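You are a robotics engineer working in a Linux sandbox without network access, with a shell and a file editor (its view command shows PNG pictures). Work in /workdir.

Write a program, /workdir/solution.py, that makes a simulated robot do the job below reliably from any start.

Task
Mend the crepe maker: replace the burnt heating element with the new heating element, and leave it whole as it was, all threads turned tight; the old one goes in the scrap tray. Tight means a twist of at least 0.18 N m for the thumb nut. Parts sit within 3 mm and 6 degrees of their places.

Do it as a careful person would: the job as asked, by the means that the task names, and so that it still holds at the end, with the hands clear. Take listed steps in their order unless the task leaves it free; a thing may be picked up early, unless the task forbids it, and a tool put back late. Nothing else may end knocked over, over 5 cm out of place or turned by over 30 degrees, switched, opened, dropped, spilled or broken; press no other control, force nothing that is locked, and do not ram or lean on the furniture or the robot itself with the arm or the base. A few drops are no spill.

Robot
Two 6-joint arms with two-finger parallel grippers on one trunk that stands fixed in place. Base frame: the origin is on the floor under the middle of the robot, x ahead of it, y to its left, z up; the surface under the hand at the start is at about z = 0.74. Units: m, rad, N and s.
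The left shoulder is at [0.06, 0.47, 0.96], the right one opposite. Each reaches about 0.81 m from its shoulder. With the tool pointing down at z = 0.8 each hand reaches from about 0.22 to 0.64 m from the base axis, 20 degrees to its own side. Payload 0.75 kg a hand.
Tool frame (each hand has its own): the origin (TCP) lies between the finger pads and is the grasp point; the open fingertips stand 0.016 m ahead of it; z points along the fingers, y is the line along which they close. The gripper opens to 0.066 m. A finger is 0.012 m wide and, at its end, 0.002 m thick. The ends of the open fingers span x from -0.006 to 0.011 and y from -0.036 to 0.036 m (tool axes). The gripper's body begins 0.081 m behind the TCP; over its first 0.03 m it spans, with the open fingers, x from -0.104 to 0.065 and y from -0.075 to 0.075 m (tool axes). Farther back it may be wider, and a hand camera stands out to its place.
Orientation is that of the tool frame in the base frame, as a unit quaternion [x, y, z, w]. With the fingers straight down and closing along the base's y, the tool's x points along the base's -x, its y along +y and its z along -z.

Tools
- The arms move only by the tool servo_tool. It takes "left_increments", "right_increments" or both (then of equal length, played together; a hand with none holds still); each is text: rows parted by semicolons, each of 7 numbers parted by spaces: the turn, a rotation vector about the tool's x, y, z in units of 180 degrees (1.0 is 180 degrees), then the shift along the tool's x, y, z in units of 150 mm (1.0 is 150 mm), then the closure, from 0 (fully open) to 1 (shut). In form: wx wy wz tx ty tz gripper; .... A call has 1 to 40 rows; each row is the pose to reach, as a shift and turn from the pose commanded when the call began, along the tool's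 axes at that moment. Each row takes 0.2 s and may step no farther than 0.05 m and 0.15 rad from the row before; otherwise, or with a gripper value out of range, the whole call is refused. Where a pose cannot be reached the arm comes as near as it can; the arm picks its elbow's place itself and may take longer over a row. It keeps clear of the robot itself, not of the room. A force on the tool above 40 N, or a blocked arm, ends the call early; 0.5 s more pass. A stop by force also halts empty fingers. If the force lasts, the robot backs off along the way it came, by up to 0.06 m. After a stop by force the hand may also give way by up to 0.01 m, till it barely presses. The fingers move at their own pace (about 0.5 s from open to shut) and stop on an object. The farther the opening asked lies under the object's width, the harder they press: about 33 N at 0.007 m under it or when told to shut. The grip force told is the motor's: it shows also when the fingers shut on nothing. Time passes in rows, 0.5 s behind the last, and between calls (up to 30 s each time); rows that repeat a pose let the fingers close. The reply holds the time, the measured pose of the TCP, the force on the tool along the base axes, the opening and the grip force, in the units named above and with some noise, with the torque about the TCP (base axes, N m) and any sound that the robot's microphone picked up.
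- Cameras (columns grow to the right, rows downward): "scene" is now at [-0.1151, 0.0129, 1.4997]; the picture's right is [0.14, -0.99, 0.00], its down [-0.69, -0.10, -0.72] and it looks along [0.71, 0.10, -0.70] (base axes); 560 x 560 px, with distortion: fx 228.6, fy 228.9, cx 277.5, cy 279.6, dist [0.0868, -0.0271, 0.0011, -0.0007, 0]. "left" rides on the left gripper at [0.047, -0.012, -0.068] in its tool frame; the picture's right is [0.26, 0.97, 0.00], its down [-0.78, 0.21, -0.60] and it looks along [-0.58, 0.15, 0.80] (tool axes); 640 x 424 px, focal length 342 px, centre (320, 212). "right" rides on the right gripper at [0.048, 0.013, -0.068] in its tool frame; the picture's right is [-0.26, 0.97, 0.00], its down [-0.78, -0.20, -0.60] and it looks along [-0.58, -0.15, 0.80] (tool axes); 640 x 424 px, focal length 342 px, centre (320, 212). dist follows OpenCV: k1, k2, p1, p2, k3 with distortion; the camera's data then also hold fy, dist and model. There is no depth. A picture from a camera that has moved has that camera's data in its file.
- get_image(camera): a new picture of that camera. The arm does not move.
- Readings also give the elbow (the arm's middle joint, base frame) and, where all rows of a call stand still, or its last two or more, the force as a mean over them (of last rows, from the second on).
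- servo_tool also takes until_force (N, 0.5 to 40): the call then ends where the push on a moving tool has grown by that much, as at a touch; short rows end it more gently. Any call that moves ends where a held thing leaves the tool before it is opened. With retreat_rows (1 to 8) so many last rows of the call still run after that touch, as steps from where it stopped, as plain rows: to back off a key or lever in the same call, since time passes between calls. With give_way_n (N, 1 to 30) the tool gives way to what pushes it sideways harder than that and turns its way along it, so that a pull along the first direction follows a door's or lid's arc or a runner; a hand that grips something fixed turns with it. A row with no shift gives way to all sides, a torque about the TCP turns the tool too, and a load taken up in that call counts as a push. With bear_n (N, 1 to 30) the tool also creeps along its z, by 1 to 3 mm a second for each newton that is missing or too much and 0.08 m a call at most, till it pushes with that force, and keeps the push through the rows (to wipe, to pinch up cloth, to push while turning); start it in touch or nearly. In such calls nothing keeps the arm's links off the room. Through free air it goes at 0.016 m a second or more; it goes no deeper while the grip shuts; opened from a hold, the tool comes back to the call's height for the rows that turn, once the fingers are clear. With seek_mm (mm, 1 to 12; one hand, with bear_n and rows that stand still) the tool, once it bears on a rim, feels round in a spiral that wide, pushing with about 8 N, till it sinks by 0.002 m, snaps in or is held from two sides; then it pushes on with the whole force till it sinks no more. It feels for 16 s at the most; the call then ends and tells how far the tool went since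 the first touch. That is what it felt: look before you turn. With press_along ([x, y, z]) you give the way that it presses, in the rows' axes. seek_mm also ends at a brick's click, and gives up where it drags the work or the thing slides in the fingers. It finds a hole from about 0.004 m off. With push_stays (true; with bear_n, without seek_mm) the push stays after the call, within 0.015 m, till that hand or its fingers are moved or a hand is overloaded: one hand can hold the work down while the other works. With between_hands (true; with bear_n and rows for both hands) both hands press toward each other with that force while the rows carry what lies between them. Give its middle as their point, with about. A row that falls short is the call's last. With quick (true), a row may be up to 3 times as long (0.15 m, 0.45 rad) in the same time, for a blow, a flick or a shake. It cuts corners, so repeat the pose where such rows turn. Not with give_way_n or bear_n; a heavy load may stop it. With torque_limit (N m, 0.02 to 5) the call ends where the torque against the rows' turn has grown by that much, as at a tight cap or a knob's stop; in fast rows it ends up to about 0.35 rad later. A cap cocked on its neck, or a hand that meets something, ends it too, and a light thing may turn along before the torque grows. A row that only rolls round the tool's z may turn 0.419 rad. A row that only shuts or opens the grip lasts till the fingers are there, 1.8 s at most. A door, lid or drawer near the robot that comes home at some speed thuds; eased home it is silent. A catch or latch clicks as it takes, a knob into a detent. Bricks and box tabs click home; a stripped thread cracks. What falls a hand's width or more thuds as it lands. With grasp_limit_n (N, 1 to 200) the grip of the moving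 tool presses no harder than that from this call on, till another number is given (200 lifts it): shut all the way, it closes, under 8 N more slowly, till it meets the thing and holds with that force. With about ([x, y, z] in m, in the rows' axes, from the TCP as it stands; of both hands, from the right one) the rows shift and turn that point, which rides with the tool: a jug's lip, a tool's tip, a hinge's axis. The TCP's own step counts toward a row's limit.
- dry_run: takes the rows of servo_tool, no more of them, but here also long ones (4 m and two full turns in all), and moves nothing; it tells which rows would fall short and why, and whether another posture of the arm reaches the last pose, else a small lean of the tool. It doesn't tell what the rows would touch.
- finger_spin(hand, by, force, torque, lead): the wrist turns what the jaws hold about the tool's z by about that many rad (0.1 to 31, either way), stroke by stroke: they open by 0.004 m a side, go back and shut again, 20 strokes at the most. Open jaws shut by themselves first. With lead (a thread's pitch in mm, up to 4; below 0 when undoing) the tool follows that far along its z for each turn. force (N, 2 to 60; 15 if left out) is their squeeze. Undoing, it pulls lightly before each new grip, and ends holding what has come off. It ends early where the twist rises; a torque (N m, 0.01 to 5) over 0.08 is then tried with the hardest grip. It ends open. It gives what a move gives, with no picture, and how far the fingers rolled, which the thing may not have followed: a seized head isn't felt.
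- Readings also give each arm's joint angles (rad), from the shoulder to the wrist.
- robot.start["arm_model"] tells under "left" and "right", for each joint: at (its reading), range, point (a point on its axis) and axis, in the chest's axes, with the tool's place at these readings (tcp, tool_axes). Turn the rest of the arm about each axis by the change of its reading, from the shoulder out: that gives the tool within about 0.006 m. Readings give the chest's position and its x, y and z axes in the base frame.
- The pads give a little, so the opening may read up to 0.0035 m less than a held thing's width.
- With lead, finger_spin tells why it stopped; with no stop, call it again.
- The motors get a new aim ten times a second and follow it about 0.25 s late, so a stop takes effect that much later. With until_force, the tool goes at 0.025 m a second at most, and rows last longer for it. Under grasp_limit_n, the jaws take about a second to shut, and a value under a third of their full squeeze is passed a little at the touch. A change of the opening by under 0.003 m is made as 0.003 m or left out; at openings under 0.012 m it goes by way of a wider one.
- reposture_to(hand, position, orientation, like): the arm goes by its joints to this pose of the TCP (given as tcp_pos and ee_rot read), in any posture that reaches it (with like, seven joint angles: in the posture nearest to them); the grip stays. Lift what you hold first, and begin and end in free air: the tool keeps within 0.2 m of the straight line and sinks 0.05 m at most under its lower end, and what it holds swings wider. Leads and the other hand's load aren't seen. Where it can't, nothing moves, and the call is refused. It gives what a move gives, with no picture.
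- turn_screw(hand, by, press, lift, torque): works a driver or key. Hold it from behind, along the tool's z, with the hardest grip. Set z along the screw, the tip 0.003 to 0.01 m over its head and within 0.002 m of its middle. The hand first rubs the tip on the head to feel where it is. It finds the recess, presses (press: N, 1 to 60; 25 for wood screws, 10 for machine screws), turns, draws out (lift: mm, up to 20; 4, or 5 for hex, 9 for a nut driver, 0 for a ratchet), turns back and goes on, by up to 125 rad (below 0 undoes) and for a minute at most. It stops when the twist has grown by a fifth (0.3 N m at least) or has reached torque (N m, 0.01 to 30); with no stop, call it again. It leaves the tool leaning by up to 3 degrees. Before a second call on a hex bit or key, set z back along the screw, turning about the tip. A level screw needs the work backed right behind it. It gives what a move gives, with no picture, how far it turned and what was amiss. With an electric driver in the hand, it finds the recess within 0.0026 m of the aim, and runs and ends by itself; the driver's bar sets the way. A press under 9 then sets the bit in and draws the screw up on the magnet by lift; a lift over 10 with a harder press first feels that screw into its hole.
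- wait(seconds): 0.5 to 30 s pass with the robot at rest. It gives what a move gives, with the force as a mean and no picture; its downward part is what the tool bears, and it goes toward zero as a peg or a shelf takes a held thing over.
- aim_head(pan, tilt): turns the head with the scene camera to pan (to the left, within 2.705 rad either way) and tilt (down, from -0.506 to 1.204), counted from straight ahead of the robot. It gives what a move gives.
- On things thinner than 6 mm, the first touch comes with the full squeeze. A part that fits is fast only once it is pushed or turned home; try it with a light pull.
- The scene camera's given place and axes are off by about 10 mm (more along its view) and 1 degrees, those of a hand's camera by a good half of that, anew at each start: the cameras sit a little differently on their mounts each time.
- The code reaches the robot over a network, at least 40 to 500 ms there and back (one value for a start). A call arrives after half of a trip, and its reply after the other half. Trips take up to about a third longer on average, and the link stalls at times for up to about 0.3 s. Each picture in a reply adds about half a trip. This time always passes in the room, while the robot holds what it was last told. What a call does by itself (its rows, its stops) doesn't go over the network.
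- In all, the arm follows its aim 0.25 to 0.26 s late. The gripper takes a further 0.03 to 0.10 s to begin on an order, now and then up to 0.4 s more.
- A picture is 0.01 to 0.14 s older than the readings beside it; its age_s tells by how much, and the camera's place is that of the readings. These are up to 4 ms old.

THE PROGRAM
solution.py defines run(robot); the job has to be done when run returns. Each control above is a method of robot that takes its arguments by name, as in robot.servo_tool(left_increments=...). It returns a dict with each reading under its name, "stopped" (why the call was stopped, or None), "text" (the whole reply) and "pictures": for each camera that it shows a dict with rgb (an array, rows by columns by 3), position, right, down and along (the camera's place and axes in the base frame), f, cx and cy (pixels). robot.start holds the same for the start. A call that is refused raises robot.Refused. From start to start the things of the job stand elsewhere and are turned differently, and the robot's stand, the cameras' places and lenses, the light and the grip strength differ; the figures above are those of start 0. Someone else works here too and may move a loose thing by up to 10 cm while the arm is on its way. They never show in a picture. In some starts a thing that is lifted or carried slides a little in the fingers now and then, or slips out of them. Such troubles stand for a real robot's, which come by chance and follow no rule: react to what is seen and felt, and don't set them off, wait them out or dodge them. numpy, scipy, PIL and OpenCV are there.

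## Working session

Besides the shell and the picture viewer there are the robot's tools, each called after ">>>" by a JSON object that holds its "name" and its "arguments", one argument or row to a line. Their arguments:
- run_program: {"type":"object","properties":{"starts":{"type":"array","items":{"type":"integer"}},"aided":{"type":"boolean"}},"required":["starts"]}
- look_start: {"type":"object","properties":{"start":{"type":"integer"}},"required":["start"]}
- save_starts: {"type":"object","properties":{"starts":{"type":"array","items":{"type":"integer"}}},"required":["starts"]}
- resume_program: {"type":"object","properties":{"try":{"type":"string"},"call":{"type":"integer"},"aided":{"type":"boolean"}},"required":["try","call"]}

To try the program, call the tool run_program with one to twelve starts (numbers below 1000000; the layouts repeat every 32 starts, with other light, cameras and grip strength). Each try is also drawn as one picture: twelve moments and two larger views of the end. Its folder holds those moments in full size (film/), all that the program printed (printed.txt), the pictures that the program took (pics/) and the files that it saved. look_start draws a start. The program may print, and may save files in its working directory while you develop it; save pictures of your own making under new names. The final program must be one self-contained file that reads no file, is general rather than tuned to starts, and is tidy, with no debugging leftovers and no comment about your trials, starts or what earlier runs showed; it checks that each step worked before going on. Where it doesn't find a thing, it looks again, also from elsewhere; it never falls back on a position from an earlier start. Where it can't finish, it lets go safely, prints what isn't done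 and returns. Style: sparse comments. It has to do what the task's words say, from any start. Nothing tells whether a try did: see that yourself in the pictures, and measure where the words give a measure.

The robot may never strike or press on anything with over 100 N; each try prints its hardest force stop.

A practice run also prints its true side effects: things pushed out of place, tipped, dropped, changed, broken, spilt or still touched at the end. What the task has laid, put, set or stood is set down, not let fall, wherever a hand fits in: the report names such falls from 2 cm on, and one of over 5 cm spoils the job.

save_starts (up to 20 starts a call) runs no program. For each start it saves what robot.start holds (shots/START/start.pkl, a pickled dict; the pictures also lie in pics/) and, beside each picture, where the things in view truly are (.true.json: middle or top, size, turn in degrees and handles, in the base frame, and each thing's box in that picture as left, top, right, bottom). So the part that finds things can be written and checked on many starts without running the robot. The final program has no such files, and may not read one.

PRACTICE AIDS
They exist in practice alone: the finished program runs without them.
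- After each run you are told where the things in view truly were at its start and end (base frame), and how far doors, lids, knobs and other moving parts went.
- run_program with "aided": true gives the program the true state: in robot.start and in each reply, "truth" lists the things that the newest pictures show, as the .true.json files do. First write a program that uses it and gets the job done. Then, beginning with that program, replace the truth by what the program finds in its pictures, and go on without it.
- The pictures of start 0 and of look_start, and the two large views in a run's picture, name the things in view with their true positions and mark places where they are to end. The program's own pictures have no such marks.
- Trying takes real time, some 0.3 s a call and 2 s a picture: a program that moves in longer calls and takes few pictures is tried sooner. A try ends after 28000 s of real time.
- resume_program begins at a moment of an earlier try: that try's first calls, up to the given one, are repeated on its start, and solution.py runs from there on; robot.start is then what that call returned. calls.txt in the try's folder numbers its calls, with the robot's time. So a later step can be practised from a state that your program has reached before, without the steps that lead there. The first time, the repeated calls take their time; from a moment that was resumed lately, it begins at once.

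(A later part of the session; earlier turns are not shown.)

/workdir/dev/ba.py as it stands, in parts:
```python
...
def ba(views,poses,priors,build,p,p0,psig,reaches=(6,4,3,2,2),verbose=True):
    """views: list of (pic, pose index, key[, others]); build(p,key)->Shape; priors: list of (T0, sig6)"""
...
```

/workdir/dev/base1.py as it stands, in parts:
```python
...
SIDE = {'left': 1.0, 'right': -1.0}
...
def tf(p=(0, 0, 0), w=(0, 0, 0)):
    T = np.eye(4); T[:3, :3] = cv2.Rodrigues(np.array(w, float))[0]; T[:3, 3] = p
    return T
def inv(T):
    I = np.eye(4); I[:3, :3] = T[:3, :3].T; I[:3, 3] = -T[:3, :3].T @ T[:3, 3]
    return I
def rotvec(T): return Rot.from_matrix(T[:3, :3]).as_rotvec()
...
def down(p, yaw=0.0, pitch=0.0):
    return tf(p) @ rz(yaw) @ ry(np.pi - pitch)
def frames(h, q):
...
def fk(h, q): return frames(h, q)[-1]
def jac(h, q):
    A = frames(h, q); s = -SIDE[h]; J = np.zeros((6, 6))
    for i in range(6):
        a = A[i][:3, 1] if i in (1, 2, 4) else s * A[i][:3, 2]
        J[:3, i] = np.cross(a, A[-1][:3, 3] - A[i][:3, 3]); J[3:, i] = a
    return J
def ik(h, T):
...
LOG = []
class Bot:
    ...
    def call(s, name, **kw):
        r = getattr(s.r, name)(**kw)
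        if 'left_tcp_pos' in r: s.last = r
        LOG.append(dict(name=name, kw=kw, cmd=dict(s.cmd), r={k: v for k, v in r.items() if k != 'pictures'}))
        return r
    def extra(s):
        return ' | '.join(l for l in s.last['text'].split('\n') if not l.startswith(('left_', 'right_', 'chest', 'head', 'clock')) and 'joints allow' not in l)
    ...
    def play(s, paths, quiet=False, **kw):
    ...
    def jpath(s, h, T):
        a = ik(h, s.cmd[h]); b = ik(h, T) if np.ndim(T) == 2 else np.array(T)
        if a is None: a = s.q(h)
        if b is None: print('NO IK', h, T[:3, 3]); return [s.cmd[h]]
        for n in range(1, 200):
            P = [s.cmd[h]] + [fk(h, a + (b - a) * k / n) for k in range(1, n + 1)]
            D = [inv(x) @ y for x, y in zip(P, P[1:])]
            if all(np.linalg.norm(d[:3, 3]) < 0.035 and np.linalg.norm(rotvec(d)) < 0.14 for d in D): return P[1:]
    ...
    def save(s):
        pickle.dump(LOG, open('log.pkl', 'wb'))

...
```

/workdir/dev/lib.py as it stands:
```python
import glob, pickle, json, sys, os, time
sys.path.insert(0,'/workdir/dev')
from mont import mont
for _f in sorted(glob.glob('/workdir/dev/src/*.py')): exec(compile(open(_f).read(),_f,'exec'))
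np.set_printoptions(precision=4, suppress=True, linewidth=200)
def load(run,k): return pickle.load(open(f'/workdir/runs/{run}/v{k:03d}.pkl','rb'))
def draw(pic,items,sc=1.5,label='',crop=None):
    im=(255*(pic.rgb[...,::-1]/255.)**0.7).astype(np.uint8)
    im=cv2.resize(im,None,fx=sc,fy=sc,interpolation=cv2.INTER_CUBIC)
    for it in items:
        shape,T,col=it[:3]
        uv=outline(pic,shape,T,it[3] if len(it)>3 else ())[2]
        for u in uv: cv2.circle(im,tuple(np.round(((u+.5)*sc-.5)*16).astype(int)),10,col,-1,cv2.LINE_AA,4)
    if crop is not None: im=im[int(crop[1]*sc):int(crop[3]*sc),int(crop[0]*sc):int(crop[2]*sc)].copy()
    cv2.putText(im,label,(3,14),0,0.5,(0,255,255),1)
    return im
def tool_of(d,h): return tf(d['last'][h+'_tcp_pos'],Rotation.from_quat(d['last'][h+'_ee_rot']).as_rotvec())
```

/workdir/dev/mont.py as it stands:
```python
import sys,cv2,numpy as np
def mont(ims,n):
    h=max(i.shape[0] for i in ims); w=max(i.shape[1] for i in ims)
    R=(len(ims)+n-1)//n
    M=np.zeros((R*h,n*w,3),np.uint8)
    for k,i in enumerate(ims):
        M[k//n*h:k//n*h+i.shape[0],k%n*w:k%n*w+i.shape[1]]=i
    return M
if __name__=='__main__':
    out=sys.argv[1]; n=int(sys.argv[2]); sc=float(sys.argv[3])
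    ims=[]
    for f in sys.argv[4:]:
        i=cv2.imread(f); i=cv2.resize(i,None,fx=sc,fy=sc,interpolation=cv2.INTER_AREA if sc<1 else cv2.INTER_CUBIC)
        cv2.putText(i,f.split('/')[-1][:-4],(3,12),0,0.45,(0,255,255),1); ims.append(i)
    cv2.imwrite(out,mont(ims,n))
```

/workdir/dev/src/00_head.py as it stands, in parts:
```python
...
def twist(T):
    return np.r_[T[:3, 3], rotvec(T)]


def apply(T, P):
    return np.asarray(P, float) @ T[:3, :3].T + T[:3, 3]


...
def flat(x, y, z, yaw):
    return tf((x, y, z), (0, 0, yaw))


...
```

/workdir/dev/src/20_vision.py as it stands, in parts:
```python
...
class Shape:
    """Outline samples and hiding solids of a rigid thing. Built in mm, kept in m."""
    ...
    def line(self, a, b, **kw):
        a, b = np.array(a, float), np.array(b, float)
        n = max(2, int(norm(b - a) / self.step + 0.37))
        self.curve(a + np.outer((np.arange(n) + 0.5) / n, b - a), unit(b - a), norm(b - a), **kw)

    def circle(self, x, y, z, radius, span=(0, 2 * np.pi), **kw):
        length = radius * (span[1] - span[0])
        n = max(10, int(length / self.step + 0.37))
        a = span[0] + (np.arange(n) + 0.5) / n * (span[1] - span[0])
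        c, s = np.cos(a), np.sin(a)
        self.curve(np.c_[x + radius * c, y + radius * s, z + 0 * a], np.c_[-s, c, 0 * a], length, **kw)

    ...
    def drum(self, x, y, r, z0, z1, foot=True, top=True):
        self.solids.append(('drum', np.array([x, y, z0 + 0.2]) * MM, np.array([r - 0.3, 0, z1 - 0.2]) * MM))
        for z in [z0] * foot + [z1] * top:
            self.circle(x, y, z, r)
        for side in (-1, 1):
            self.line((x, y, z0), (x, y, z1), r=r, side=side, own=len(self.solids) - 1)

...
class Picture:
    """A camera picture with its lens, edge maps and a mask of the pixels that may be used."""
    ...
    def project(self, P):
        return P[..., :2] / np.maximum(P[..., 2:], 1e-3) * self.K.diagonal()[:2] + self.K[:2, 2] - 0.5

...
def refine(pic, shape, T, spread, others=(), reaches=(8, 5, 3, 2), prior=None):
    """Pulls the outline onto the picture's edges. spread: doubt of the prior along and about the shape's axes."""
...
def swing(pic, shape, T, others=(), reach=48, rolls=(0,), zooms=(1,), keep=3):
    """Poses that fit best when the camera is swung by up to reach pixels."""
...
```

```bash
cd /workdir/dev; cat > src/30_shapes.py <<'E'


# ---------------------------------------------------------------- the things, in mm

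MOUNT = {'left': tf((0.0476, -0.0126, -0.068), (-0.5435, -0.4183, 1.2643)),
         'right': tf((0.0476, 0.0126, -0.068), (-0.4479, -0.5818, 1.759))}


def finger_corners(opening, back):
    """The four corners of a finger's cross-section, back mm behind its tip."""
    y, z = opening / 2 / MM, 16 - back
    return np.array([(x, y + thick, z) for thick in (0.099 * back, 2.08 + 0.432 * back)
                     for x in (7.73 + 0.203 * back, -2.06 - 0.359 * back)])


def fingers_shape(opening):
    s = Shape(1.0)
    for mirror in ((1, 1, 1), (1, -1, 1)):
        tip, near, mid, far = (finger_corners(opening, back) * mirror for back in (0, 1, 26, 40))
        s.line(tip[0], tip[1])
        s.line(near[1], far[1])
        s.line(near[2], mid[2])
    return s


def mask_fingers(pic, mount, opening):
    for mirror in ((1, 1, 1), (1, -1, 1)):
        base = np.array([(x, opening / 2 / MM + y, z) for x in (-25, 30) for y in (4, 32) for z in (-22, -55)])
        for P in (np.vstack([finger_corners(opening, back) for back in (0, 62)]), base):
            uv = pic.project(apply(inv(mount), P * mirror * MM))
            hull = cv2.convexHull(np.clip(uv, -5000, 5000).astype(np.int32))
            cv2.fillConvexPoly(pic.free, hull, 0)
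            cv2.polylines(pic.free, [hull], True, 0, 7)
E
cat > mk.py <<'E'
from ba import *
RUNS=[0,2,3,8,20,23]
def calib(run,h):
    sg=np.array([4*MM]*3+[.4*DEG]*3);T0=inv(MOUNT[h]);views=[]
    for k in range(2+(h=='right'),8,2):
        d=load(run,k);views.append((Picture(d['pic']),0,round(d['last'][h+'_opening'],4)))
    pic=views[0][0];S=fingers_shape(views[0][2])
    f=max([refine(pic,S,T,sg,reaches=(12,8,5,3),prior=T0) for T in swing(pic,S,T0,reach=48,zooms=(.9,.95,1,1.05,1.1),keep=5)],key=lambda f:f.count)
    poses=[f.T];ba(views,poses,[(T0,sg)],lambda p,k:fingers_shape(k),np.zeros(1),np.zeros(1),np.ones(1),reaches=(3,2,2))
    return inv(poses[0])
names='hx hy hz hr postr ear0 ear1 earw hx0 hx1 hw hz0 hz1 hrr discr disc0 disc1 skr sk0 nutr nut0 nut1 hole colr'.split()
p0=np.array([150,120,60,2,11,105,109,20,159,177,30,97,115,3,109.5,103,110,106,73,13.9,115,127,3,9.])
psig=np.array([.3,.3,8,1,2,3,.5,3,3,.3,4,4,1,1,.5,4,4,3,1,.3,2,.3,1,2])
def maker(p,key=None):
    v=dict(zip(names,p));s=Shape()
    s.box((-v['hx'],-v['hy'],0),(v['hx'],v['hy'],v['hz']),r=v['hr'],foot=False)
    s.drum(0,0,v['discr'],v['disc0'],v['disc1'])
    s.drum(0,0,v['skr'],v['sk0'],v['disc0'],top=False)
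    for g in (-1,1):
        s.drum(130*g,0,v['postr'],v['hz'],v['ear0'],top=False)
        s.box((100*g,-v['earw'],v['ear0']),(165*g,v['earw'],v['ear1']))
        s.box((v['hx0']*g,-v['hw'],v['hz0']),(v['hx1']*g,v['hw'],v['hz1']),r=v['hrr'])
        s.drum(130*g,0,v['nutr'],v['nut0'],v['nut1']);s.circle(130*g,0,v['nut1'],v['hole'])
        s.drum(130*g,0,v['colr'],v['ear1'],v['nut0'],top=False)
    return s
def truthM(d):
    H=[t for t in d['truth'] if t['name']=='crepe maker housing'][0]
    return flat(*H['centre'][:2],TABLE,H['yaw']*DEG)
if __name__=='__main__':
    data=[]
    for s in RUNS:
        run=f'006_start{s}';mo=calib(run,'left');M=truthM(load(run,1))
        for k in range(10,22):
            d=load(run,k);pic=Picture(d['pic']);mask_fingers(pic,mo,.066)
            tool=pic.told@inv(MOUNT['left'])
            data.append((s,k,pic,inv(tool@mo)@M,tool,mo,M,d['last']))
    p=p0.copy();sg=np.array([15*MM]*3+[4*DEG]*3)
    for it in range(2):
        S=maker(p);views=[];poses=[];pri=[];used=[]
        for D in data:
            pic,T0=D[2:4]
            f=max([refine(pic,S,T,sg,reaches=(12,8,5,3),prior=T0) for T in swing(pic,S,T0,reach=48,rolls=(-.05,0,.05),zooms=(.96,1,1.04),keep=3)],key=lambda f:f.count);pic.maps={}
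            if it and f.share<.5: print('skip',D[:2],f.share);continue
            views.append((pic,len(poses),0));poses.append(f.T);pri.append((T0,sg));used.append(D)
        p,sd,sh=ba(views,poses,pri,maker,p,p0,psig,reaches=(10,8,6,5,4,3,2,2))
        print(' '.join(f'{n}={a:.2f}({b:.2f})' for n,a,b in zip(names,p,sd)),np.percentile(sh,[5,25,50]))
    pickle.dump([(D[0],D[1],T,D[4],D[5],D[6],D[7],a) for D,T,a in zip(used,poses,sh)],open('mk.pkl','wb'))
    S=maker(p)
    cv2.imwrite('/workdir/pics/a.png',mont([draw(views[i][0],[(S,poses[i],(0,255,0))],1,'%.2f'%sh[i]) for i in (0,5,6,9,10,11)],3))
E
time python3 mk.py
```

```text
hx=147.29(0.05) hy=117.26(0.04) hz=60.71(0.27) hr=1.68(0.24) postr=11.91(0.04) ear0=103.65(0.24) ear1=109.19(0.24) earw=17.92(0.01) hx0=157.26(0.03) hx1=176.90(0.04) hw=27.76(0.04) hz0=93.87(0.26) hz1=114.30(0.25) hrr=3.79(0.16) discr=109.65(0.02) disc0=107.18(0.25) disc1=114.47(0.24) skr=106.33(0.09) sk0=67.74(0.37) nutr=13.75(0.01) nut0=115.65(0.24) nut1=127.42(0.24) hole=3.08(0.03) colr=7.73(0.09) [0.8216 0.9042 0.9563]
hx=147.15(0.05) hy=117.01(0.04) hz=60.95(0.27) hr=2.20(0.25) postr=11.99(0.04) ear0=103.45(0.24) ear1=108.98(0.24) earw=17.88(0.01) hx0=157.33(0.03) hx1=176.80(0.04) hw=27.70(0.03) hz0=93.61(0.26) hz1=114.04(0.25) hrr=3.67(0.15) discr=109.39(0.02) disc0=105.69(0.24) disc1=114.76(0.24) skr=107.74(0.04) sk0=72.19(0.27) nutr=13.75(0.01) nut0=115.40(0.24) nut1=127.14(0.24) hole=3.09(0.03) colr=7.57(0.09) [0.9311 0.9508 0.9656]
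real	1m31.432s
user	1m29.412s
sys	0m1.924s
```

View /workdir/pics/a.png

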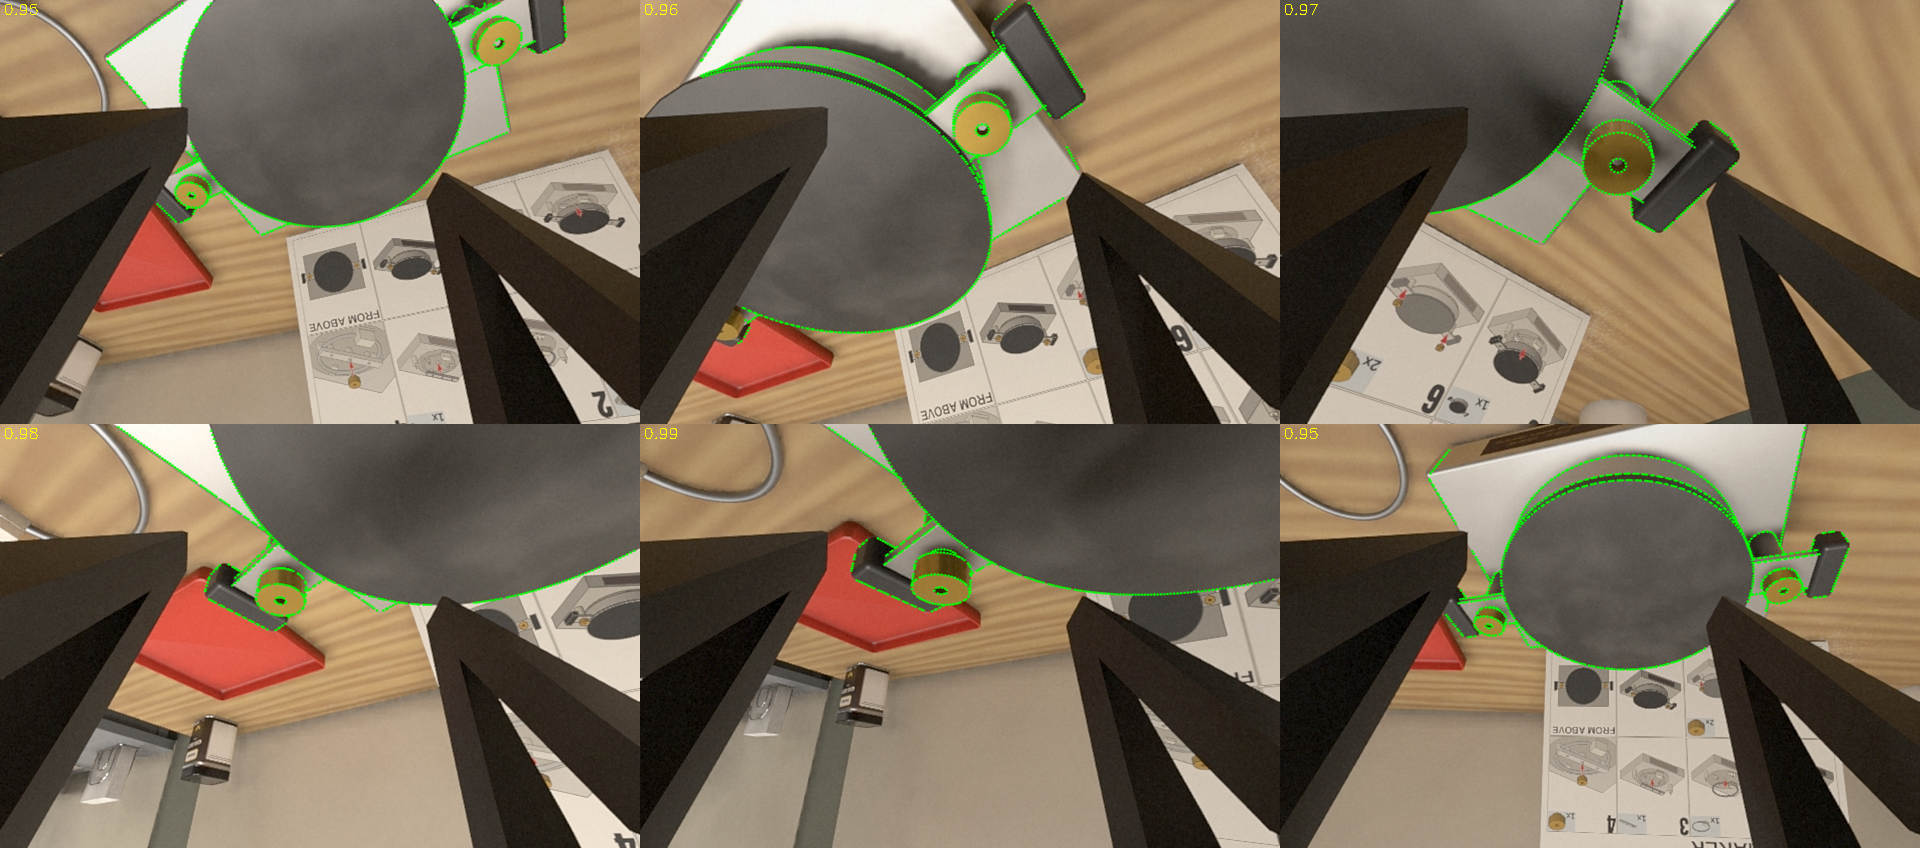

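```bash
cd /workdir/dev; cat > kerr.py <<'E'
from lib import *
import base1
D=pickle.load(open('mk.pkl','rb'))
for s in (0,2,3,8,20,23):
    R=[d for d in D if d[0]==s]
    Q=[];TT=[]
    for s_,k,T,tool,mo,M,last,sh in R:
        true=M@inv(T)@inv(mo);q=np.delete(last['left_joint angles'],2)
        qi=base1.ik('left',tool);Q.append(qi);TT.append(true)
        dq=np.linalg.solve(base1.jac('left',qi),np.r_[(true-tool)[:3,3],rotvec(true@inv(tool))])
        if s in(0,8): print(s,k,'dp',np.round((true-tool)[:3,3]*1e3,1),'dw',np.round(rotvec(true@inv(tool))/DEG,1),'tool',np.round(twist(inv(tool)@true)*[1e3,1e3,1e3,1/DEG,1/DEG,1/DEG],1),'dq',np.round(dq*1e3).astype(int),'q',q.round(2))
    def res(x,mode):
        o=[]
        for q,t in zip(Q,TT):
            F=base1.fk('left',q+x[:6])
            if mode>=1: F=F@tf(x[6:9],x[9:12])
            if mode>=2: F=tf((.45,.2,.85))@tf(x[12:15],x[15:18])@tf((-.45,-.2,-.85))@F
            o.append(np.r_[(t-F)[:3,3]*1e3,rotvec(t@inv(F))/DEG*2])
        return np.r_[np.ravel(o),x[:12]*10,x[12:]*300]
    for mode in (0,1,2):
        r=least_squares(res,np.zeros(18),args=(mode,));print('  ',s,mode,(r.x*1e3).round(0),(r.fun[:-18].reshape(-1,6).std(0)/[1,1,1,2,2,2]).round(2))
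E
python3 kerr.py
```

```text
0 10 dp [-1.  -5.6 -0.3] dw [-0.6 -2.4 -4. ] tool [-1.7 -5.4  0.3 -0.6 -2.4  4. ] dq [ 21 -18  26 -18 -47 -48] q [ 0.66  0.17  1.39 -0.    1.58  0.17]
0 11 dp [-0.9 -6.7 -0.3] dw [-0.7 -2.3 -4. ] tool [ 3.4 -5.8  0.2  1.6 -1.9  4. ] dq [ 20 -15  24 -18 -47 -51] q [ 0.74  0.35  1.13 -0.01  1.66  1.14]
0 12 dp [ 0.1 -4.4 -0.1] dw [-0.2 -2.4 -4. ] tool [-4.3 -0.6  0.1 -2.3 -0.6  4. ] dq [ 17 -19  27 -18 -46 -53] q [ 0.53  0.22  1.34 -0.    1.6  -0.87]
0 13 dp [ 0.9 -3.6  0.1] dw [-0.2 -2.4 -3.9] tool [-1.1  3.5 -0.1 -1.4  1.9  3.9] dq [ 12 -24  38 -16 -53 -57] q [ 0.49  0.47  1.    0.    1.67 -2.11]
0 14 dp [-0.9 -4.7  1.7] dw [ 0.5 -3.1 -4. ] tool [-2.7 -4.2 -0.9 -1.1 -2.1  4.5] dq [ 23 -17  21 -25 -43 -42] q [ 0.59 -0.06  1.95  0.04  0.97 -0.13]
0 15 dp [-0.7 -2.6 -0.6] dw [-0.2 -2.6 -4.3] tool [-1.1 -2.4  0.6 -1.5 -2.1  4.3] dq [ 15 -25  34 -14 -51 -57] q [ 0.39  0.08  1.83  0.01  1.24 -0.31]
0 16 dp [-0.3 -4.4  0.2] dw [-0.  -2.3 -4.3] tool [ 2.7 -3.5 -0.2  1.3 -1.9  4.3] dq [ 19 -18  24 -17 -43 -49] q [0.42 0.2  1.79 0.   1.16 1.01]
0 17 dp [ 0.3 -4.5 -0.2] dw [-0.  -2.4 -4.4] tool [4.5 0.6 0.2 2.3 0.6 4.4] dq [ 18 -16  25 -17 -46 -52] q [0.42 0.24 1.73 0.   1.17 2.2 ]
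0 18 dp [ 0.5 -2.5  0.1] dw [-0.  -2.4 -4.3] tool [-2.1  1.5 -0.1 -2.1  1.   4.4] dq [ 13 -19  27 -16 -46 -57] q [ 0.36  0.23  1.77  0.    1.16 -1.64]
0 19 dp [-0.9 -5.4  1.9] dw [ 0.2 -3.1 -4.1] tool [-3.7 -4.4 -0.9 -1.  -2.   4.6] dq [ 18 -13  20 -24 -44 -50] q [ 0.72  0.29  1.6   0.02  0.95 -0.09]
0 20 dp [-1.4 -5.7  3. ] dw [ 0.6 -3.5 -3.9] tool [-4.2 -4.9 -1.2 -0.7 -2.1  4.8] dq [ 18 -10  17 -32 -46 -41] q [ 0.74  0.29  1.77  0.03  0.59 -0.08]
0 21 dp [-3.3 -7.6  0.3] dw [-0.4 -2.5 -4.6] tool [ 1.6 -8.1 -0.7  0.7 -2.5  4.5] dq [ 33 -12  18 -27 -42 -38] q [ 0.93 -0.07  1.78 -0.14  1.3   0.76]
   0 0 [ 16. -15.  23. -16. -45. -54.   0.   0.   0.   0.   0.   0.   0.   0.   0.   0.   0.   0.] [1.09 1.44 0.53 0.15 0.12 0.06]
   0 1 [ 15. -16.  19. -14. -40. -28.   1.  -1.   1.  -3.  -1.  28.   0.   0.   0.   0.   0.   0.] [1.07 1.   0.56 0.15 0.11 0.07]
   0 2 [  4.  -3.   5. -13. -40. -35.   1.  -0.   1.  -1.  -1.  35.  -6.  -2.   1.   2.  -2.   2.] [0.43 0.28 0.19 0.07 0.1  0.08]
   2 0 [ 11.  -9.  14. -29. -17.  64.   0.   0.   0.   0.   0.   0.   0.   0.   0.   0.   0.   0.] [0.67 0.83 0.45 0.14 0.15 0.17]
   2 1 [ 11.  -8.  10. -28. -14.  32.   1.  -0.   1.  -1.  -2. -32.   0.   0.   0.   0.   0.   0.] [0.61 0.59 0.46 0.14 0.13 0.16]
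   2 2 [  8.  -3.   5. -28. -14.  31.   1.  -0.  -0.  -0.  -1. -31.  -2.  -0.  -1.   1.  -1.   0.] [0.54 0.43 0.43 0.13 0.13 0.16]
   3 0 [-10.  15. -30.  -4.  45. -27.   0.   0.   0.   0.   0.   0.   0.   0.   0.   0.   0.   0.] [0.94 1.42 0.72 0.24 0.22 0.17]
   3 1 [ -8.  19. -31.  -7.  43. -12.   1.   1.  -2.   5.   0.  12.   0.   0.   0.   0.   0.   0.] [0.65 1.21 0.81 0.19 0.21 0.09]
   3 2 [  3.   3. -12. -10.  44.  -5.   1.   0.   0.   4.  -2.   5.   7.   1.  -0.  -2.   2.  -2.] [0.36 0.36 0.35 0.1  0.13 0.07]
8 10 dp [ 0.8 -2.1 -1.1] dw [ 2.3 -3.9  2.1] tool [-1.7 -1.5  1.1 -3.9 -2.3 -2.1] dq [ 39 -16  25 -72 -41  77] q [ 0.61  0.13  1.46 -0.01  1.56  0.12]
8 11 dp [ 0.2 -4.6 -1.1] dw [ 2.2 -4.   2. ] tool [ 1.6 -4.3  1.1 -0.4 -4.5 -2.1] dq [ 41 -11  21 -74 -39  72] q [ 0.69  0.29  1.22 -0.    1.63  1.08]
8 12 dp [ 1.3 -1.1 -0.7] dw [ 2.8 -3.5  1.8] tool [-1.3  1.1  0.7 -3.9  2.2 -1.8] dq [ 35 -17  26 -71 -41  67] q [ 0.47  0.18  1.39 -0.    1.58 -0.93]
8 13 dp [ 0.7 -2.1 -0.8] dw [ 2.9 -3.4  2.2] tool [-0.5  2.1  0.8  0.7  4.4 -2.2] dq [ 33 -22  38 -72 -48  66] q [ 0.44  0.43  1.06 -0.    1.65 -2.16]
8 14 dp [-0.  -2.8  0.2] dw [ 1.8 -2.9  0.6] tool [-1.8 -2.2  0.3 -3.2 -1.1  0.4] dq [ 41 -13  17 -77 -37  77] q [ 0.51 -0.1   1.99  0.06  0.96 -0.22]
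8 15 dp [ 0.8  0.2 -0.6] dw [ 2.9 -3.   0.5] tool [-0.5  0.6  0.5 -4.2 -0.4 -0.5] dq [ 34 -19  27 -69 -43  66] q [ 0.31  0.08  1.83  0.    1.23 -0.39]
8 16 dp [ 0.6 -1.6 -0.4] dw [ 3.2 -3.1  0.1] tool [ 0.4 -1.7  0.4 -0.9 -4.3 -0.2] dq [ 39 -15  23 -77 -40  73] q [ 0.34  0.2   1.79 -0.    1.16  0.94]
8 17 dp [ 1.1 -2.2 -0.5] dw [ 3.2 -3.   0.3] tool [ 2.4 -0.6  0.5  3.7 -2.5 -0.3] dq [ 39 -13  20 -77 -38  74] q [0.35 0.24 1.74 0.   1.17 2.13]
8 18 dp [ 1.7 -0.2 -0.3] dw [ 3.1 -2.8  0.2] tool [ 0.5  1.6  0.2 -1.2  4.  -0.3] dq [ 33 -13  20 -72 -38  66] q [ 0.29  0.22  1.77 -0.    1.16 -1.7 ]
8 19 dp [-1.8 -5.7  0. ] dw [ 1.1 -2.9  0.2] tool [-2.7 -5.3  0.8 -2.8 -1.2  0.7] dq [ 36  -8  17 -70 -38  65] q [ 0.68  0.24  1.69  0.03  0.92 -0.14]
8 20 dp [-4.5 -8.2  0.4] dw [ 0.5 -2.4 -0.6] tool [-2.6 -8.9  0.9 -1.5 -1.4  1.5] dq [ 36  -5  15 -72 -41  67] q [ 0.69  0.24  1.85  0.07  0.57 -0.16]
8 21 dp [ 0.8 -3.9  1.7] dw [ 0.5 -4.3  0.8] tool [-1.9 -3.6 -1.5 -1.4 -4.1 -0.6] dq [ 46 -14  18 -74 -36  77] q [ 0.87 -0.14  1.86 -0.14  1.29  0.7 ]
   8 0 [ 37. -10.  18. -73. -34.  71.   0.   0.   0.   0.   0.   0.   0.   0.   0.   0.   0.   0.] [0.98 1.13 0.6  0.13 0.08 0.11]
   8 1 [ 36. -11.  13. -72. -28.  35.   1.  -1.   2.  -1.  -3. -35.   0.   0.   0.   0.   0.   0.] [0.87 0.77 0.65 0.11 0.1  0.12]
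   8 2 [ 28.   0.   0. -70. -28.  30.   1.  -0.   1.   1.  -2. -30.  -4.  -1.   0.   3.  -2.   1.] [0.37 0.28 0.22 0.1  0.09 0.12]
   20 0 [-22. -22.  28.  85. -33. -21.   0.   0.   0.   0.   0.   0.   0.   0.   0.   0.   0.   0.] [0.72 1.37 0.78 0.16 0.11 0.1 ]
   20 1 [-23. -23.  23.  84. -26. -11.   1.  -1.   2.   3.  -3.  11.   0.   0.   0.   0.   0.   0.] [0.8  0.95 0.81 0.08 0.13 0.09]
   20 2 [-27.  -7.   5.  84. -25. -13.   1.  -0.   1.   2.  -3.  13.  -5.   1.   0.  -2.   1.   1.] [0.44 0.35 0.3  0.1  0.1  0.09]
   23 0 [ 22.   1.   0. -51. -10.  12.   0.   0.   0.   0.   0.   0.   0.   0.   0.   0.   0.   0.] [0.7  0.55 0.41 0.15 0.11 0.07]
   23 1 [ 22.   0.  -5. -51.  -4.   6.   1.  -0.   2.   1.  -2.  -6.   0.   0.   0.   0.   0.   0.] [0.54 0.41 0.34 0.08 0.09 0.06]
   23 2 [ 20.   2.  -8. -50.  -4.   5.   1.   0.   1.   2.  -2.  -5.  -1.  -0.  -1.   2.  -1.   0.] [0.43 0.31 0.28 0.08 0.11 0.07]
```

```bash
cd /workdir; python3 - <<'E'
import sys; sys.path.insert(0,'dev')
from lib import *
for s in (0,8):
    Ms=np.array([twist(inv(MOUNT['left'])@inv(tool_of(d,'left'))@Picture(d['pic']).told) for k in range(10,22) for d in [load(f'006_start{s}',k)]])
    print(Ms.mean(0)*1e3,Ms.std(0)*1e3)
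E
cat dev/base1.py > solution.py; cat >> solution.py <<'E'
def run(robot):
    b = Bot(robot)
    for base in ((0.36, 0.45, 0.93), (0.50, 0.15, 0.93)):
        q0 = {h: ik(h, down((base[0], base[1] * SIDE[h], base[2]))) for h in SIDE}
        b.play({h: b.jpath(h, q0[h]) for h in SIDE}, quiet=True)
        sg = np.array([1, -1, 1, 1, -1, 1])
        for o in [-30, 20, 22, 24, 26, 28] + list(range(24, -17, -4)) + list(range(-14, 22, 4)):
            b.play({h: [fk(h, q0[h] + sg * o * 1e-3)] * (1 if h == 'left' else 1) for h in SIDE}, quiet=True)
            LOG[-1]['o'] = o
        for k in range(3):
            b.call('wait', seconds=3); LOG[-1]['o'] = 99
    b.call('reposture_to', hand='left', position=[0.4, 0.4, 1.0], orientation=[0, 1, 0, 0])
    print(b.last['text'][:300], b.extra())
    b.save()
E
```

```text
[ 0.2519 -0.0709 -0.6365  0.5096 -0.5599  0.4503] [0.701  0.5601 0.4879 1.2203 1.8132 1.6025]
[ 0.0179  0.468   0.252  -0.4134 -0.7168 -0.2801] [0.8338 0.5971 0.5049 2.0706 2.6409 2.8221]
```

>>> {"name": "run_program", "arguments": {
  "starts": [0]
}}

```text
start 0: the program ran to its end; ended at 71 s after 61 calls; force stops 0; side effects: none; picture: runs/007_start0/film.png
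truly, at the start (base frame, m): crepe maker housing middle [0.451, 0.2, 0.801], turned -79.0 degrees; heating element middle [0.361, -0.095, 0.752], turned -8.0 degrees; crepe plate middle [0.451, 0.2, 0.834], turned -79.0 degrees; thumb nut middle [0.427, 0.328, 0.858], turned -79.0 degrees; thumb nut middle [0.475, 0.072, 0.858], turned -79.0 degrees; maker scrap top [0.6, -0.17, 0.744], turned -90.0 degrees; leaflet middle [0.74, 0.298, 0.873], turned -88.0 degrees; scrap tray middle [0.6, -0.17, 0.751], turned -90.0 degrees
truly, at the end (base frame, m): crepe maker housing middle [0.451, 0.2, 0.801], turned -79.0 degrees; heating element middle [0.361, -0.095, 0.752], turned -8.0 degrees; crepe plate middle [0.451, 0.2, 0.834], turned -79.0 degrees; thumb nut middle [0.427, 0.328, 0.858], turned -79.0 degrees; thumb nut middle [0.475, 0.072, 0.858], turned -79.0 degrees; maker scrap top [0.6, -0.17, 0.744], turned -90.0 degrees; scrap tray middle [0.6, -0.17, 0.751], turned -90.0 degrees; leaflet middle [0.74, 0.298, 0.873], turned -88.0 degrees; tea tin middle [0.807, -0.42, 0.796], turned -79.0 degrees
clock: 70.8
left_tcp_pos: [0.3996, 0.3981, 0.9919]
left_ee_rot: [0.001, 1.0, 0.003, -0.011]
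left_force: [7.2, -2.9, 1.0]
left_wrist_torque: [-0.03, 0.08, 0.08]
left_opening: 0.066
left_grip_force: 0.1
left_joint angles: [0.209, 0.002, 0.0, 1.799, 0.0, 1.367, 0.206]
left_elbow: [0.1189, 0.4579, 1.259
```

```bash
cd /workdir; python3 - <<'E'
import sys,glob; sys.path.insert(0,'/workdir/dev')
from base1 import *
L=pickle.load(open(sorted(glob.glob('/workdir/runs/*_start0/log.pkl'))[-1],'rb'))
sg = np.array([1, -1, 1, 1, -1, 1])
for l in L:
    if 'o' not in l: print(); continue
    s='%4d %5.1f'%(l['o'],l['r']['clock'])
    for h in SIDE:
        r=l['r'];T=tf(r[h+'_tcp_pos'],Rot.from_quat(r[h+'_ee_rot']).as_rotvec());q=ik(h,T)
        if l['o']!=99: l['q0'+h]=ik(h,l['cmd'][h])-sg*l['o']*1e-3; globals()['q0'+h]=l['q0'+h]
        A=frames(h,q);J=jac(h,q);Jw=np.array([np.cross(J[3:,i],A[4][:3,3]-A[i][:3,3]) for i in range(3)])
        s+=' | '+' '.join('%4d'%v for v in np.round((q-globals()['q0'+h])*sg*1e3))
        if h=='left': s+='  t '+' '.join('%5.2f'%v for v in np.r_[Jw@r[h+'_force'],J[3:,3:].T@r[h+'_wrist_torque']]*sg)
    print(s)
E
```

```text
 -30   4.3 |  -26  -24  -20  -17  -20  -29  t  0.24  0.26  1.14  0.10  0.07  0.11 |  -31  -27  -17   -6  -22  -39
  20   5.0 |   13    1    6   24   17    6  t  0.10 -0.82 -0.91 -0.14 -0.07 -0.12 |    3    4   11   40   20  -11
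  22   5.8 |   12    7   12   25   23   16  t -0.32 -1.27 -0.62 -0.11 -0.04 -0.12 |    6    9   18   49   24   -8
  24   6.6 |   18   11   13   25   22   22  t -0.41 -0.88 -0.85 -0.10  0.01 -0.08 |    7   11   21   51   25   -7
  26   7.4 |   18   17   19   36   29   21  t  0.12 -0.98 -0.78  0.01 -0.07  0.05 |    9   16   25   50   30   -7
  28   8.2 |   18   21   23   36   29   22  t -0.19 -1.03 -0.97 -0.03 -0.03  0.04 |   14   16   26   50   30   -3
  24   8.9 |   17   21   24   36   27   18  t -0.26 -0.53 -0.17  0.08  0.07  0.06 |   14   17   26   50   31   -3
  20   9.7 |   18   22   23   32   23   20  t -0.26 -0.43  0.41  0.09  0.08  0.09 |   13   16   25   44   28   -3
  16  10.6 |   18   22   24   30   23   10  t  0.04 -0.11  0.56  0.10  0.08  0.12 |   14   16   25   41   28   -2
  12  11.4 |   18   22   23   23   17   11  t  0.44  0.82  0.90  0.10  0.08  0.09 |    4   16   26   38   18   -7
   8  12.2 |    9   20   22   24   18    2  t  0.35  0.41  0.68  0.02  0.10  0.07 |    4   15   25   36   17   -9
   4  12.9 |    5   13   15   22    8   -5  t  0.55  0.80  0.74  0.08  0.10  0.11 |   -1   11   21   27   12  -11
   0  13.7 |    4   10   10   15    3   -7  t  0.09  0.42  1.23  0.07  0.06  0.09 |   -5    6   15   27    7  -11
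  -4  14.5 |    2    8   10    7    2  -11  t  0.43  0.43  1.00  0.02  0.07 -0.01 |   -6    3   11   20    4  -17
  -8  15.3 |   -4    4    7    5    1  -10  t  0.32  0.56  0.80  0.05 -0.01  0.08 |  -14   -1    5   21   -5  -27
 -12  16.0 |  -10   -4   -2    3   -8  -17  t  0.31  0.30  0.95  0.07  0.07  0.12 |  -14   -7    1   14   -8  -27
 -16  16.8 |  -11   -4   -4    1  -10  -19  t  0.44  0.34  0.93  0.07  0.07  0.10 |  -17   -8    0    8   -9  -26
 -14  17.6 |  -13   -4   -4    1  -10  -21  t  0.41  0.30  1.05  0.08 -0.04  0.11 |  -17   -8   -1    8   -9  -26
 -10  18.4 |  -13   -4   -5    1  -11  -21  t  0.10  0.10  0.59  0.02  0.07 -0.00 |  -17   -6   -1    9   -2  -27
  -6  19.1 |  -13   -5   -5    2   -2  -20  t -0.47 -0.50 -0.39 -0.09 -0.09 -0.05 |  -19   -7   -1   21   -1  -28
  -2  20.0 |  -12   -5   -5    7   -2  -11  t -0.36 -0.36 -0.09 -0.11 -0.08 -0.07 |  -12   -7   -1   20    4  -23
   2  20.8 |   -4   -4    0    7    6   -3  t -0.34 -1.21 -0.82 -0.06 -0.09 -0.08 |  -11   -7   -2   20    2  -24
   6  21.6 |    2   -4    1    7    7    5  t -0.42 -0.99 -0.75 -0.11 -0.12 -0.12 |   -9   -6    6   29   11  -21
  10  22.4 |    1    2    4   20   12    2  t -0.19 -0.96 -1.02 -0.09 -0.08 -0.04 |   -5   -2    8   29   13  -18
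  14  23.2 |    5    4    6   20   12    2  t -0.31 -1.26 -0.60 -0.10  0.00 -0.11 |    0    2   11   38   17  -11
  18  24.0 |   11   11   12   28   15    8  t -0.19 -0.91 -0.87 -0.04 -0.05 -0.02 |    4    7   19   40   26   -8
  99  27.6 |   10   13   14   30   18    9  t  0.10 -1.02 -0.50 -0.02 -0.12  0.05 |    5    9   21   40   25   -8
  99  31.1 |   11   13   15   30   18    9  t -0.17 -0.72 -0.78 -0.03 -0.04  0.02 |    5   10   22   40   25   -9
  99  34.7 |   11   14   16   30   18    7  t  0.12 -0.52 -0.61 -0.05 -0.06  0.05 |    6   10   22   40   25   -8

 -30  38.5 |  -25  -31  -36  -33  -35  -19  t -0.01  1.42  0.55  0.05  0.05  0.05 |  -32  -22  -21  -15  -30  -30
  20  39.2 |   22  -13   -8   11    3   17  t  0.08 -1.77 -0.59 -0.13 -0.07 -0.06 |   19  -14  -12   25   -1   12
  22  40.0 |   22  -12   -6   13    6   18  t -0.23 -1.97 -0.05 -0.05  0.00 -0.09 |   20   -6    2   27    8   16
  24  40.8 |   23   -6    1   13    9   22  t -0.30 -2.75 -0.09 -0.04 -0.02 -0.09 |   20    2   16   27   24   16
  26  41.6 |   22   -5    2   18   11   23  t -0.64 -2.01 -0.06 -0.03 -0.02 -0.09 |   20    3   15   31   21   16
  28  42.4 |   23   -5    1   19    8   24  t -0.27 -1.09  0.25 -0.03  0.10 -0.10 |   21    2   13   34   20   17
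  24  43.1 |   25   -5    4   18   12   26  t  0.01 -2.05 -0.45 -0.07 -0.10  0.02 |   20    3   15   36   22   16
  20  43.9 |   24   -5    5   19   12   25  t -0.20 -1.85  0.63  0.04  0.07  0.07 |   20    5   18   34   24   14
  16  44.7 |   24   -5    4   13    8   24  t  0.44 -1.87  0.20  0.05 -0.11  0.08 |   18    5   18   25   20   14
  12  45.6 |   20   -5  -10    8   -7   18  t  0.52 -0.15  0.50  0.05  0.04  0.08 |   13    4   17   23   15   10
   8  46.3 |   15   -7  -15   10   -8   12  t  0.20  0.07 -0.20  0.06 -0.03  0.11 |   12    6   15   16   11    9
   4  47.1 |   12   -6  -12    0   -7    8  t  0.06  0.29  0.49  0.10  0.04  0.10 |    5    3    9   16    8    4
   0  47.9 |    7   -7  -13   -1   -5    4  t -0.03 -0.08 -0.51  0.05 -0.11  0.10 |    3    5    7   12    3    2
  -4  48.7 |    3   -8  -16   -5  -11   -3  t  0.51  1.12  0.21  0.06  0.07  0.07 |   -2    4    3   12    0   -3
  -8  49.5 |   -1  -11  -21   -7  -18   -5  t  0.73  1.46  0.53  0.07  0.07  0.02 |   -4   -5  -10    5  -11   -2
 -12  50.2 |   -5  -17  -26  -12  -23  -11  t  0.72  1.30 -0.05  0.06 -0.03  0.09 |  -12   -6  -11    5  -11  -10
 -16  51.0 |   -8  -17  -26  -17  -24  -12  t  0.48  1.13  0.04  0.07  0.10 -0.04 |  -12   -7  -11   -5  -11  -10
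 -14  51.8 |   -9  -16  -25  -16  -27  -12  t -0.05  1.13  0.55  0.10  0.07 -0.05 |  -13   -6  -11   -5  -11   -9
 -10  52.7 |   -9  -17  -28  -12  -25  -10  t  0.04  0.82 -0.32 -0.07 -0.07  0.10 |  -13   -7  -12    0  -12  -13
  -6  53.5 |   -9  -17  -28  -12  -24  -10  t -0.20  0.51 -0.13  0.01  0.01 -0.03 |  -13   -9  -15    2   -9  -13
  -2  54.4 |   -8  -17  -25   -6  -17   -8  t -0.20 -0.43 -0.30 -0.06 -0.05 -0.10 |   -7   -7  -12    2   -8   -9
   2  55.2 |   -4  -14  -20   -1  -11   -4  t -0.14 -1.00  0.06 -0.08 -0.06 -0.04 |   -6  -10  -12   11   -3   -8
   6  56.0 |    1  -16  -19   -2   -7    1  t -0.79 -1.31 -0.38 -0.02 -0.08 -0.09 |    1   -7   -7   13    0   -2
  10  56.8 |    4  -15  -15    3   -8    8  t  0.16 -1.09  0.39 -0.04  0.08 -0.08 |    1   -8   -7   22    1   -2
  14  57.5 |    8  -14   -5    8    3   14  t -0.00 -2.20 -0.37 -0.10 -0.11 -0.10 |    7   -7   -7   21   -2    2
  18  58.3 |   15  -15   -5    7    0   18  t -0.66 -2.63  0.47 -0.10  0.11 -0.09 |   10   -7   -1   24    7    2
  99  61.9 |   15  -13   -4    9    0   19  t -0.01 -1.95  0.23 -0.04  0.07 -0.12 |   10   -5    5   26    8    5
  99  65.5 |   16  -11   -3    8    1   19  t -0.07 -1.81  0.17 -0.02  0.07 -0.09 |   11   -4    4   26    7    4
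  99  69.0 |   16   -9    0   14    4   19  t -0.39 -1.39 -0.53 -0.10 -0.07 -0.03 |   12   -4    2   26    6    4
```

```bash
cd /workdir; python3 - <<'E'
import sys,glob; sys.path.insert(0,'/workdir/dev')
from base1 import *
L=pickle.load(open('/workdir/runs/006_start0/log.pkl','rb'))
for l in L[-12:]:
    r=l['r'];print(r['clock'],r['right_tcp_pos'],r['right_ee_rot'],r['right_joint angles'],r['right_force'])
import lib
for k in range(2,10):
    d=lib.load('006_start0',k);h=d['cam'];print(h,d['last']['clock'],d['pic']['age_s'],lib.twist(lib.inv(lib.tool_of(d,h))@lib.Picture(d['pic']).told@lib.inv(lib.MOUNT[h]))*1e3)
E
```

```text
46.0 [0.3606, -0.398, 0.9971] [0.144, 0.99, 0.008, -0.004] [0.223, -0.138, 0.0, 1.939, 0.019, 1.342, 0.506] [5.6, 1.1, 1.0]
48.1 [0.3604, -0.3982, 0.997] [0.144, 0.99, 0.008, -0.004] [0.223, -0.14, 0.0, 1.941, 0.019, 1.342, 0.506] [5.4, 1.0, 1.1]
51.4 [0.3602, -0.3983, 0.9969] [0.144, 0.99, 0.008, -0.004] [0.223, -0.14, 0.0, 1.943, 0.019, 1.342, 0.506] [3.6, 1.7, 0.3]
53.9 [0.3603, -0.3985, 0.9971] [0.144, 0.989, 0.008, -0.004] [0.222, -0.141, 0.0, 1.943, 0.019, 1.342, 0.506] [4.2, 0.5, 0.5]
57.4 [0.3601, -0.3986, 0.9971] [0.144, 0.989, 0.008, -0.004] [0.222, -0.141, 0.0, 1.943, 0.017, 1.342, 0.506] [2.5, 1.2, 1.2]
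58.7 [0.3601, -0.3987, 0.9971] [0.144, 0.989, 0.008, -0.004] [0.222, -0.141, 0.0, 1.944, 0.017, 1.342, 0.508] [3.5, 1.5, -0.5]
61.4 [0.3599, -0.3988, 0.9971] [0.144, 0.989, 0.008, -0.004] [0.222, -0.141, 0.0, 1.944, 0.017, 1.342, 0.508] [3.6, 0.9, 0.6]
63.9 [0.3598, -0.3989, 0.9971] [0.144, 0.989, 0.008, -0.004] [0.222, -0.143, 0.0, 1.944, 0.017, 1.342, 0.508] [3.9, 0.8, -0.3]
70.2 [0.3594, -0.3993, 0.997] [0.145, 0.989, 0.008, -0.003] [0.222, -0.143, 0.0, 1.946, 0.017, 1.342, 0.508] [3.3, 0.8, 0.3]
72.7 [0.3594, -0.3994, 0.9971] [0.145, 0.989, 0.008, -0.003] [0.222, -0.145, 0.0, 1.946, 0.017, 1.342, 0.508] [1.7, 0.7, -0.2]
74.2 [0.3593, -0.3994, 0.9971] [0.145, 0.989, 0.008, -0.003] [0.222, -0.145, 0.0, 1.946, 0.017, 1.342, 0.508] [2.7, 0.4, -0.1]
76.0 [0.3593, -0.3994, 0.9972] [0.145, 0.989, 0.008, -0.003] [0.222, -0.145, 0.0, 1.946, 0.017, 1.342, 0.508] [2.1, 0.6, -0.6]
left 6.0 0.048 [ 0.5622  1.2467 -0.1664 -1.451   0.746   1.7471]
right 6.0 0.024 [ 0.141  -0.5479  0.2851 -0.6582  1.8774  1.2843]
left 7.8 0.046 [ 0.5695  1.1805 -0.2111 -0.8701  1.5696  2.4906]
right 7.8 0.022 [ 0.0883 -0.6634  0.2403  1.1929  0.4327  3.002 ]
left 9.6 0.034 [ 0.3986  1.3721 -0.3589 -0.3634  2.4339  1.3055]
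right 9.6 0.02 [ 0.1392 -0.4245  0.0681 -0.7266  1.4472  0.8872]
left 11.4 0.022 [ 0.5946  1.3105 -0.4584  0.2933  2.0721  1.6982]
right 11.4 0.042 [-0.     -0.4856 -0.0258 -0.5068  0.0376  0.9135]
```

```bash
cd /workdir/dev; cat > kerr2.py <<'E'
from lib import *
import base1
D=pickle.load(open('mk.pkl','rb'))
for s in (0,2,3,8,20,23):
  R=[d for d in D if d[0]==s];out=[]
  for src in range(3):
    Q=[];TT=[]
    for s_,k,T,tool,mo,M,last,sh in R:
        true=M@inv(T)@inv(mo)
        q=[base1.ik('left',tool),np.delete(last['left_joint angles'],2),base1.ik('left',tool_of({'last':last},'left'))][src]
        Q.append(q);TT.append(true)
    def res(x):
        o=[]
        for q,t in zip(Q,TT):
            F=tf((.45,.2,.85))@tf(x[12:15],x[15:18])@tf((-.45,-.2,-.85))@base1.fk('left',q+x[:6])@tf(x[6:9],x[9:12])
            o.append(np.r_[(t-F)[:3,3]*1e3,rotvec(t@inv(F))/DEG*2])
        return np.r_[np.ravel(o),x[:12]*10,x[12:]*300]
    r=least_squares(res,np.zeros(18));out.append((r.fun[:-18].reshape(-1,6).std(0)/[1,1,1,2,2,2]).round(2))
  print(s,*out)
L=pickle.load(open(sorted(glob.glob('/workdir/runs/*_start0/log.pkl'))[-1],'rb'))
q0=None
for l in L[1:27]:
    q=np.delete(l['r']['left_joint angles'],2)
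    if q0 is None:q0=q
    print(l['o'],np.round((q-q0)*1e3*[1,-1,1,1,-1,1]).astype(int),end=' ; ')
E
python3 kerr2.py
```

```text
0 [0.43 0.28 0.19 0.07 0.1  0.08] [0.58 0.34 0.35 0.07 0.09 0.09] [0.6  0.24 0.22 0.06 0.09 0.07]
2 [0.54 0.43 0.43 0.13 0.13 0.16] [0.43 0.38 0.38 0.13 0.15 0.16] [0.39 0.34 0.34 0.13 0.13 0.17]
3 [0.36 0.36 0.35 0.1  0.13 0.07] [0.4  0.58 0.36 0.13 0.14 0.13] [0.35 0.51 0.29 0.12 0.14 0.13]
8 [0.37 0.28 0.22 0.1  0.09 0.12] [0.7  0.47 0.47 0.1  0.12 0.16] [0.63 0.49 0.27 0.09 0.1  0.18]
20 [0.44 0.35 0.3  0.1  0.1  0.09] [0.59 0.53 0.46 0.12 0.12 0.13] [0.65 0.41 0.37 0.12 0.13 0.14]
23 [0.43 0.31 0.28 0.08 0.11 0.07] [0.63 0.39 0.43 0.12 0.08 0.12] [0.59 0.37 0.3  0.1  0.08 0.11]
-30 [0 0 0 0 0 0] ; 20 [39 26 24 41 40 35] ; 22 [39 31 29 43 43 47] ; 24 [44 36 31 43 43 51] ; 26 [44 41 36 54 50 51] ; 28 [44 45 42 54 50 51] ; 24 [44 47 42 52 48 51] ; 20 [44 47 42 48 45 49] ; 16 [44 47 42 47 41 40] ; 12 [42 45 40 41 38 40] ; 8 [35 43 38 41 36 31] ; 4 [32 36 33 38 27 28] ; 0 [30 34 28 33 22 24] ; -4 [28 31 26 22 20 23] ; -8 [23 29 24 22 20 21] ; -12 [16 21 15 20 12 14] ; -16 [14 21 12 17  8 12] ; -14 [14 19 12 17  8 12] ; -10 [14 19 12 17  8 10] ; -6 [14 19 12 19 17 10] ; -2 [16 19 12 24 17 21] ; 2 [23 21 17 24 26 28] ; 6 [28 21 19 26 27 33] ; 10 [28 26 21 34 31 35] ; 14 [33 28 24 34 33 35] ; 18 [39 36 31 45 36 40] ; 
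```

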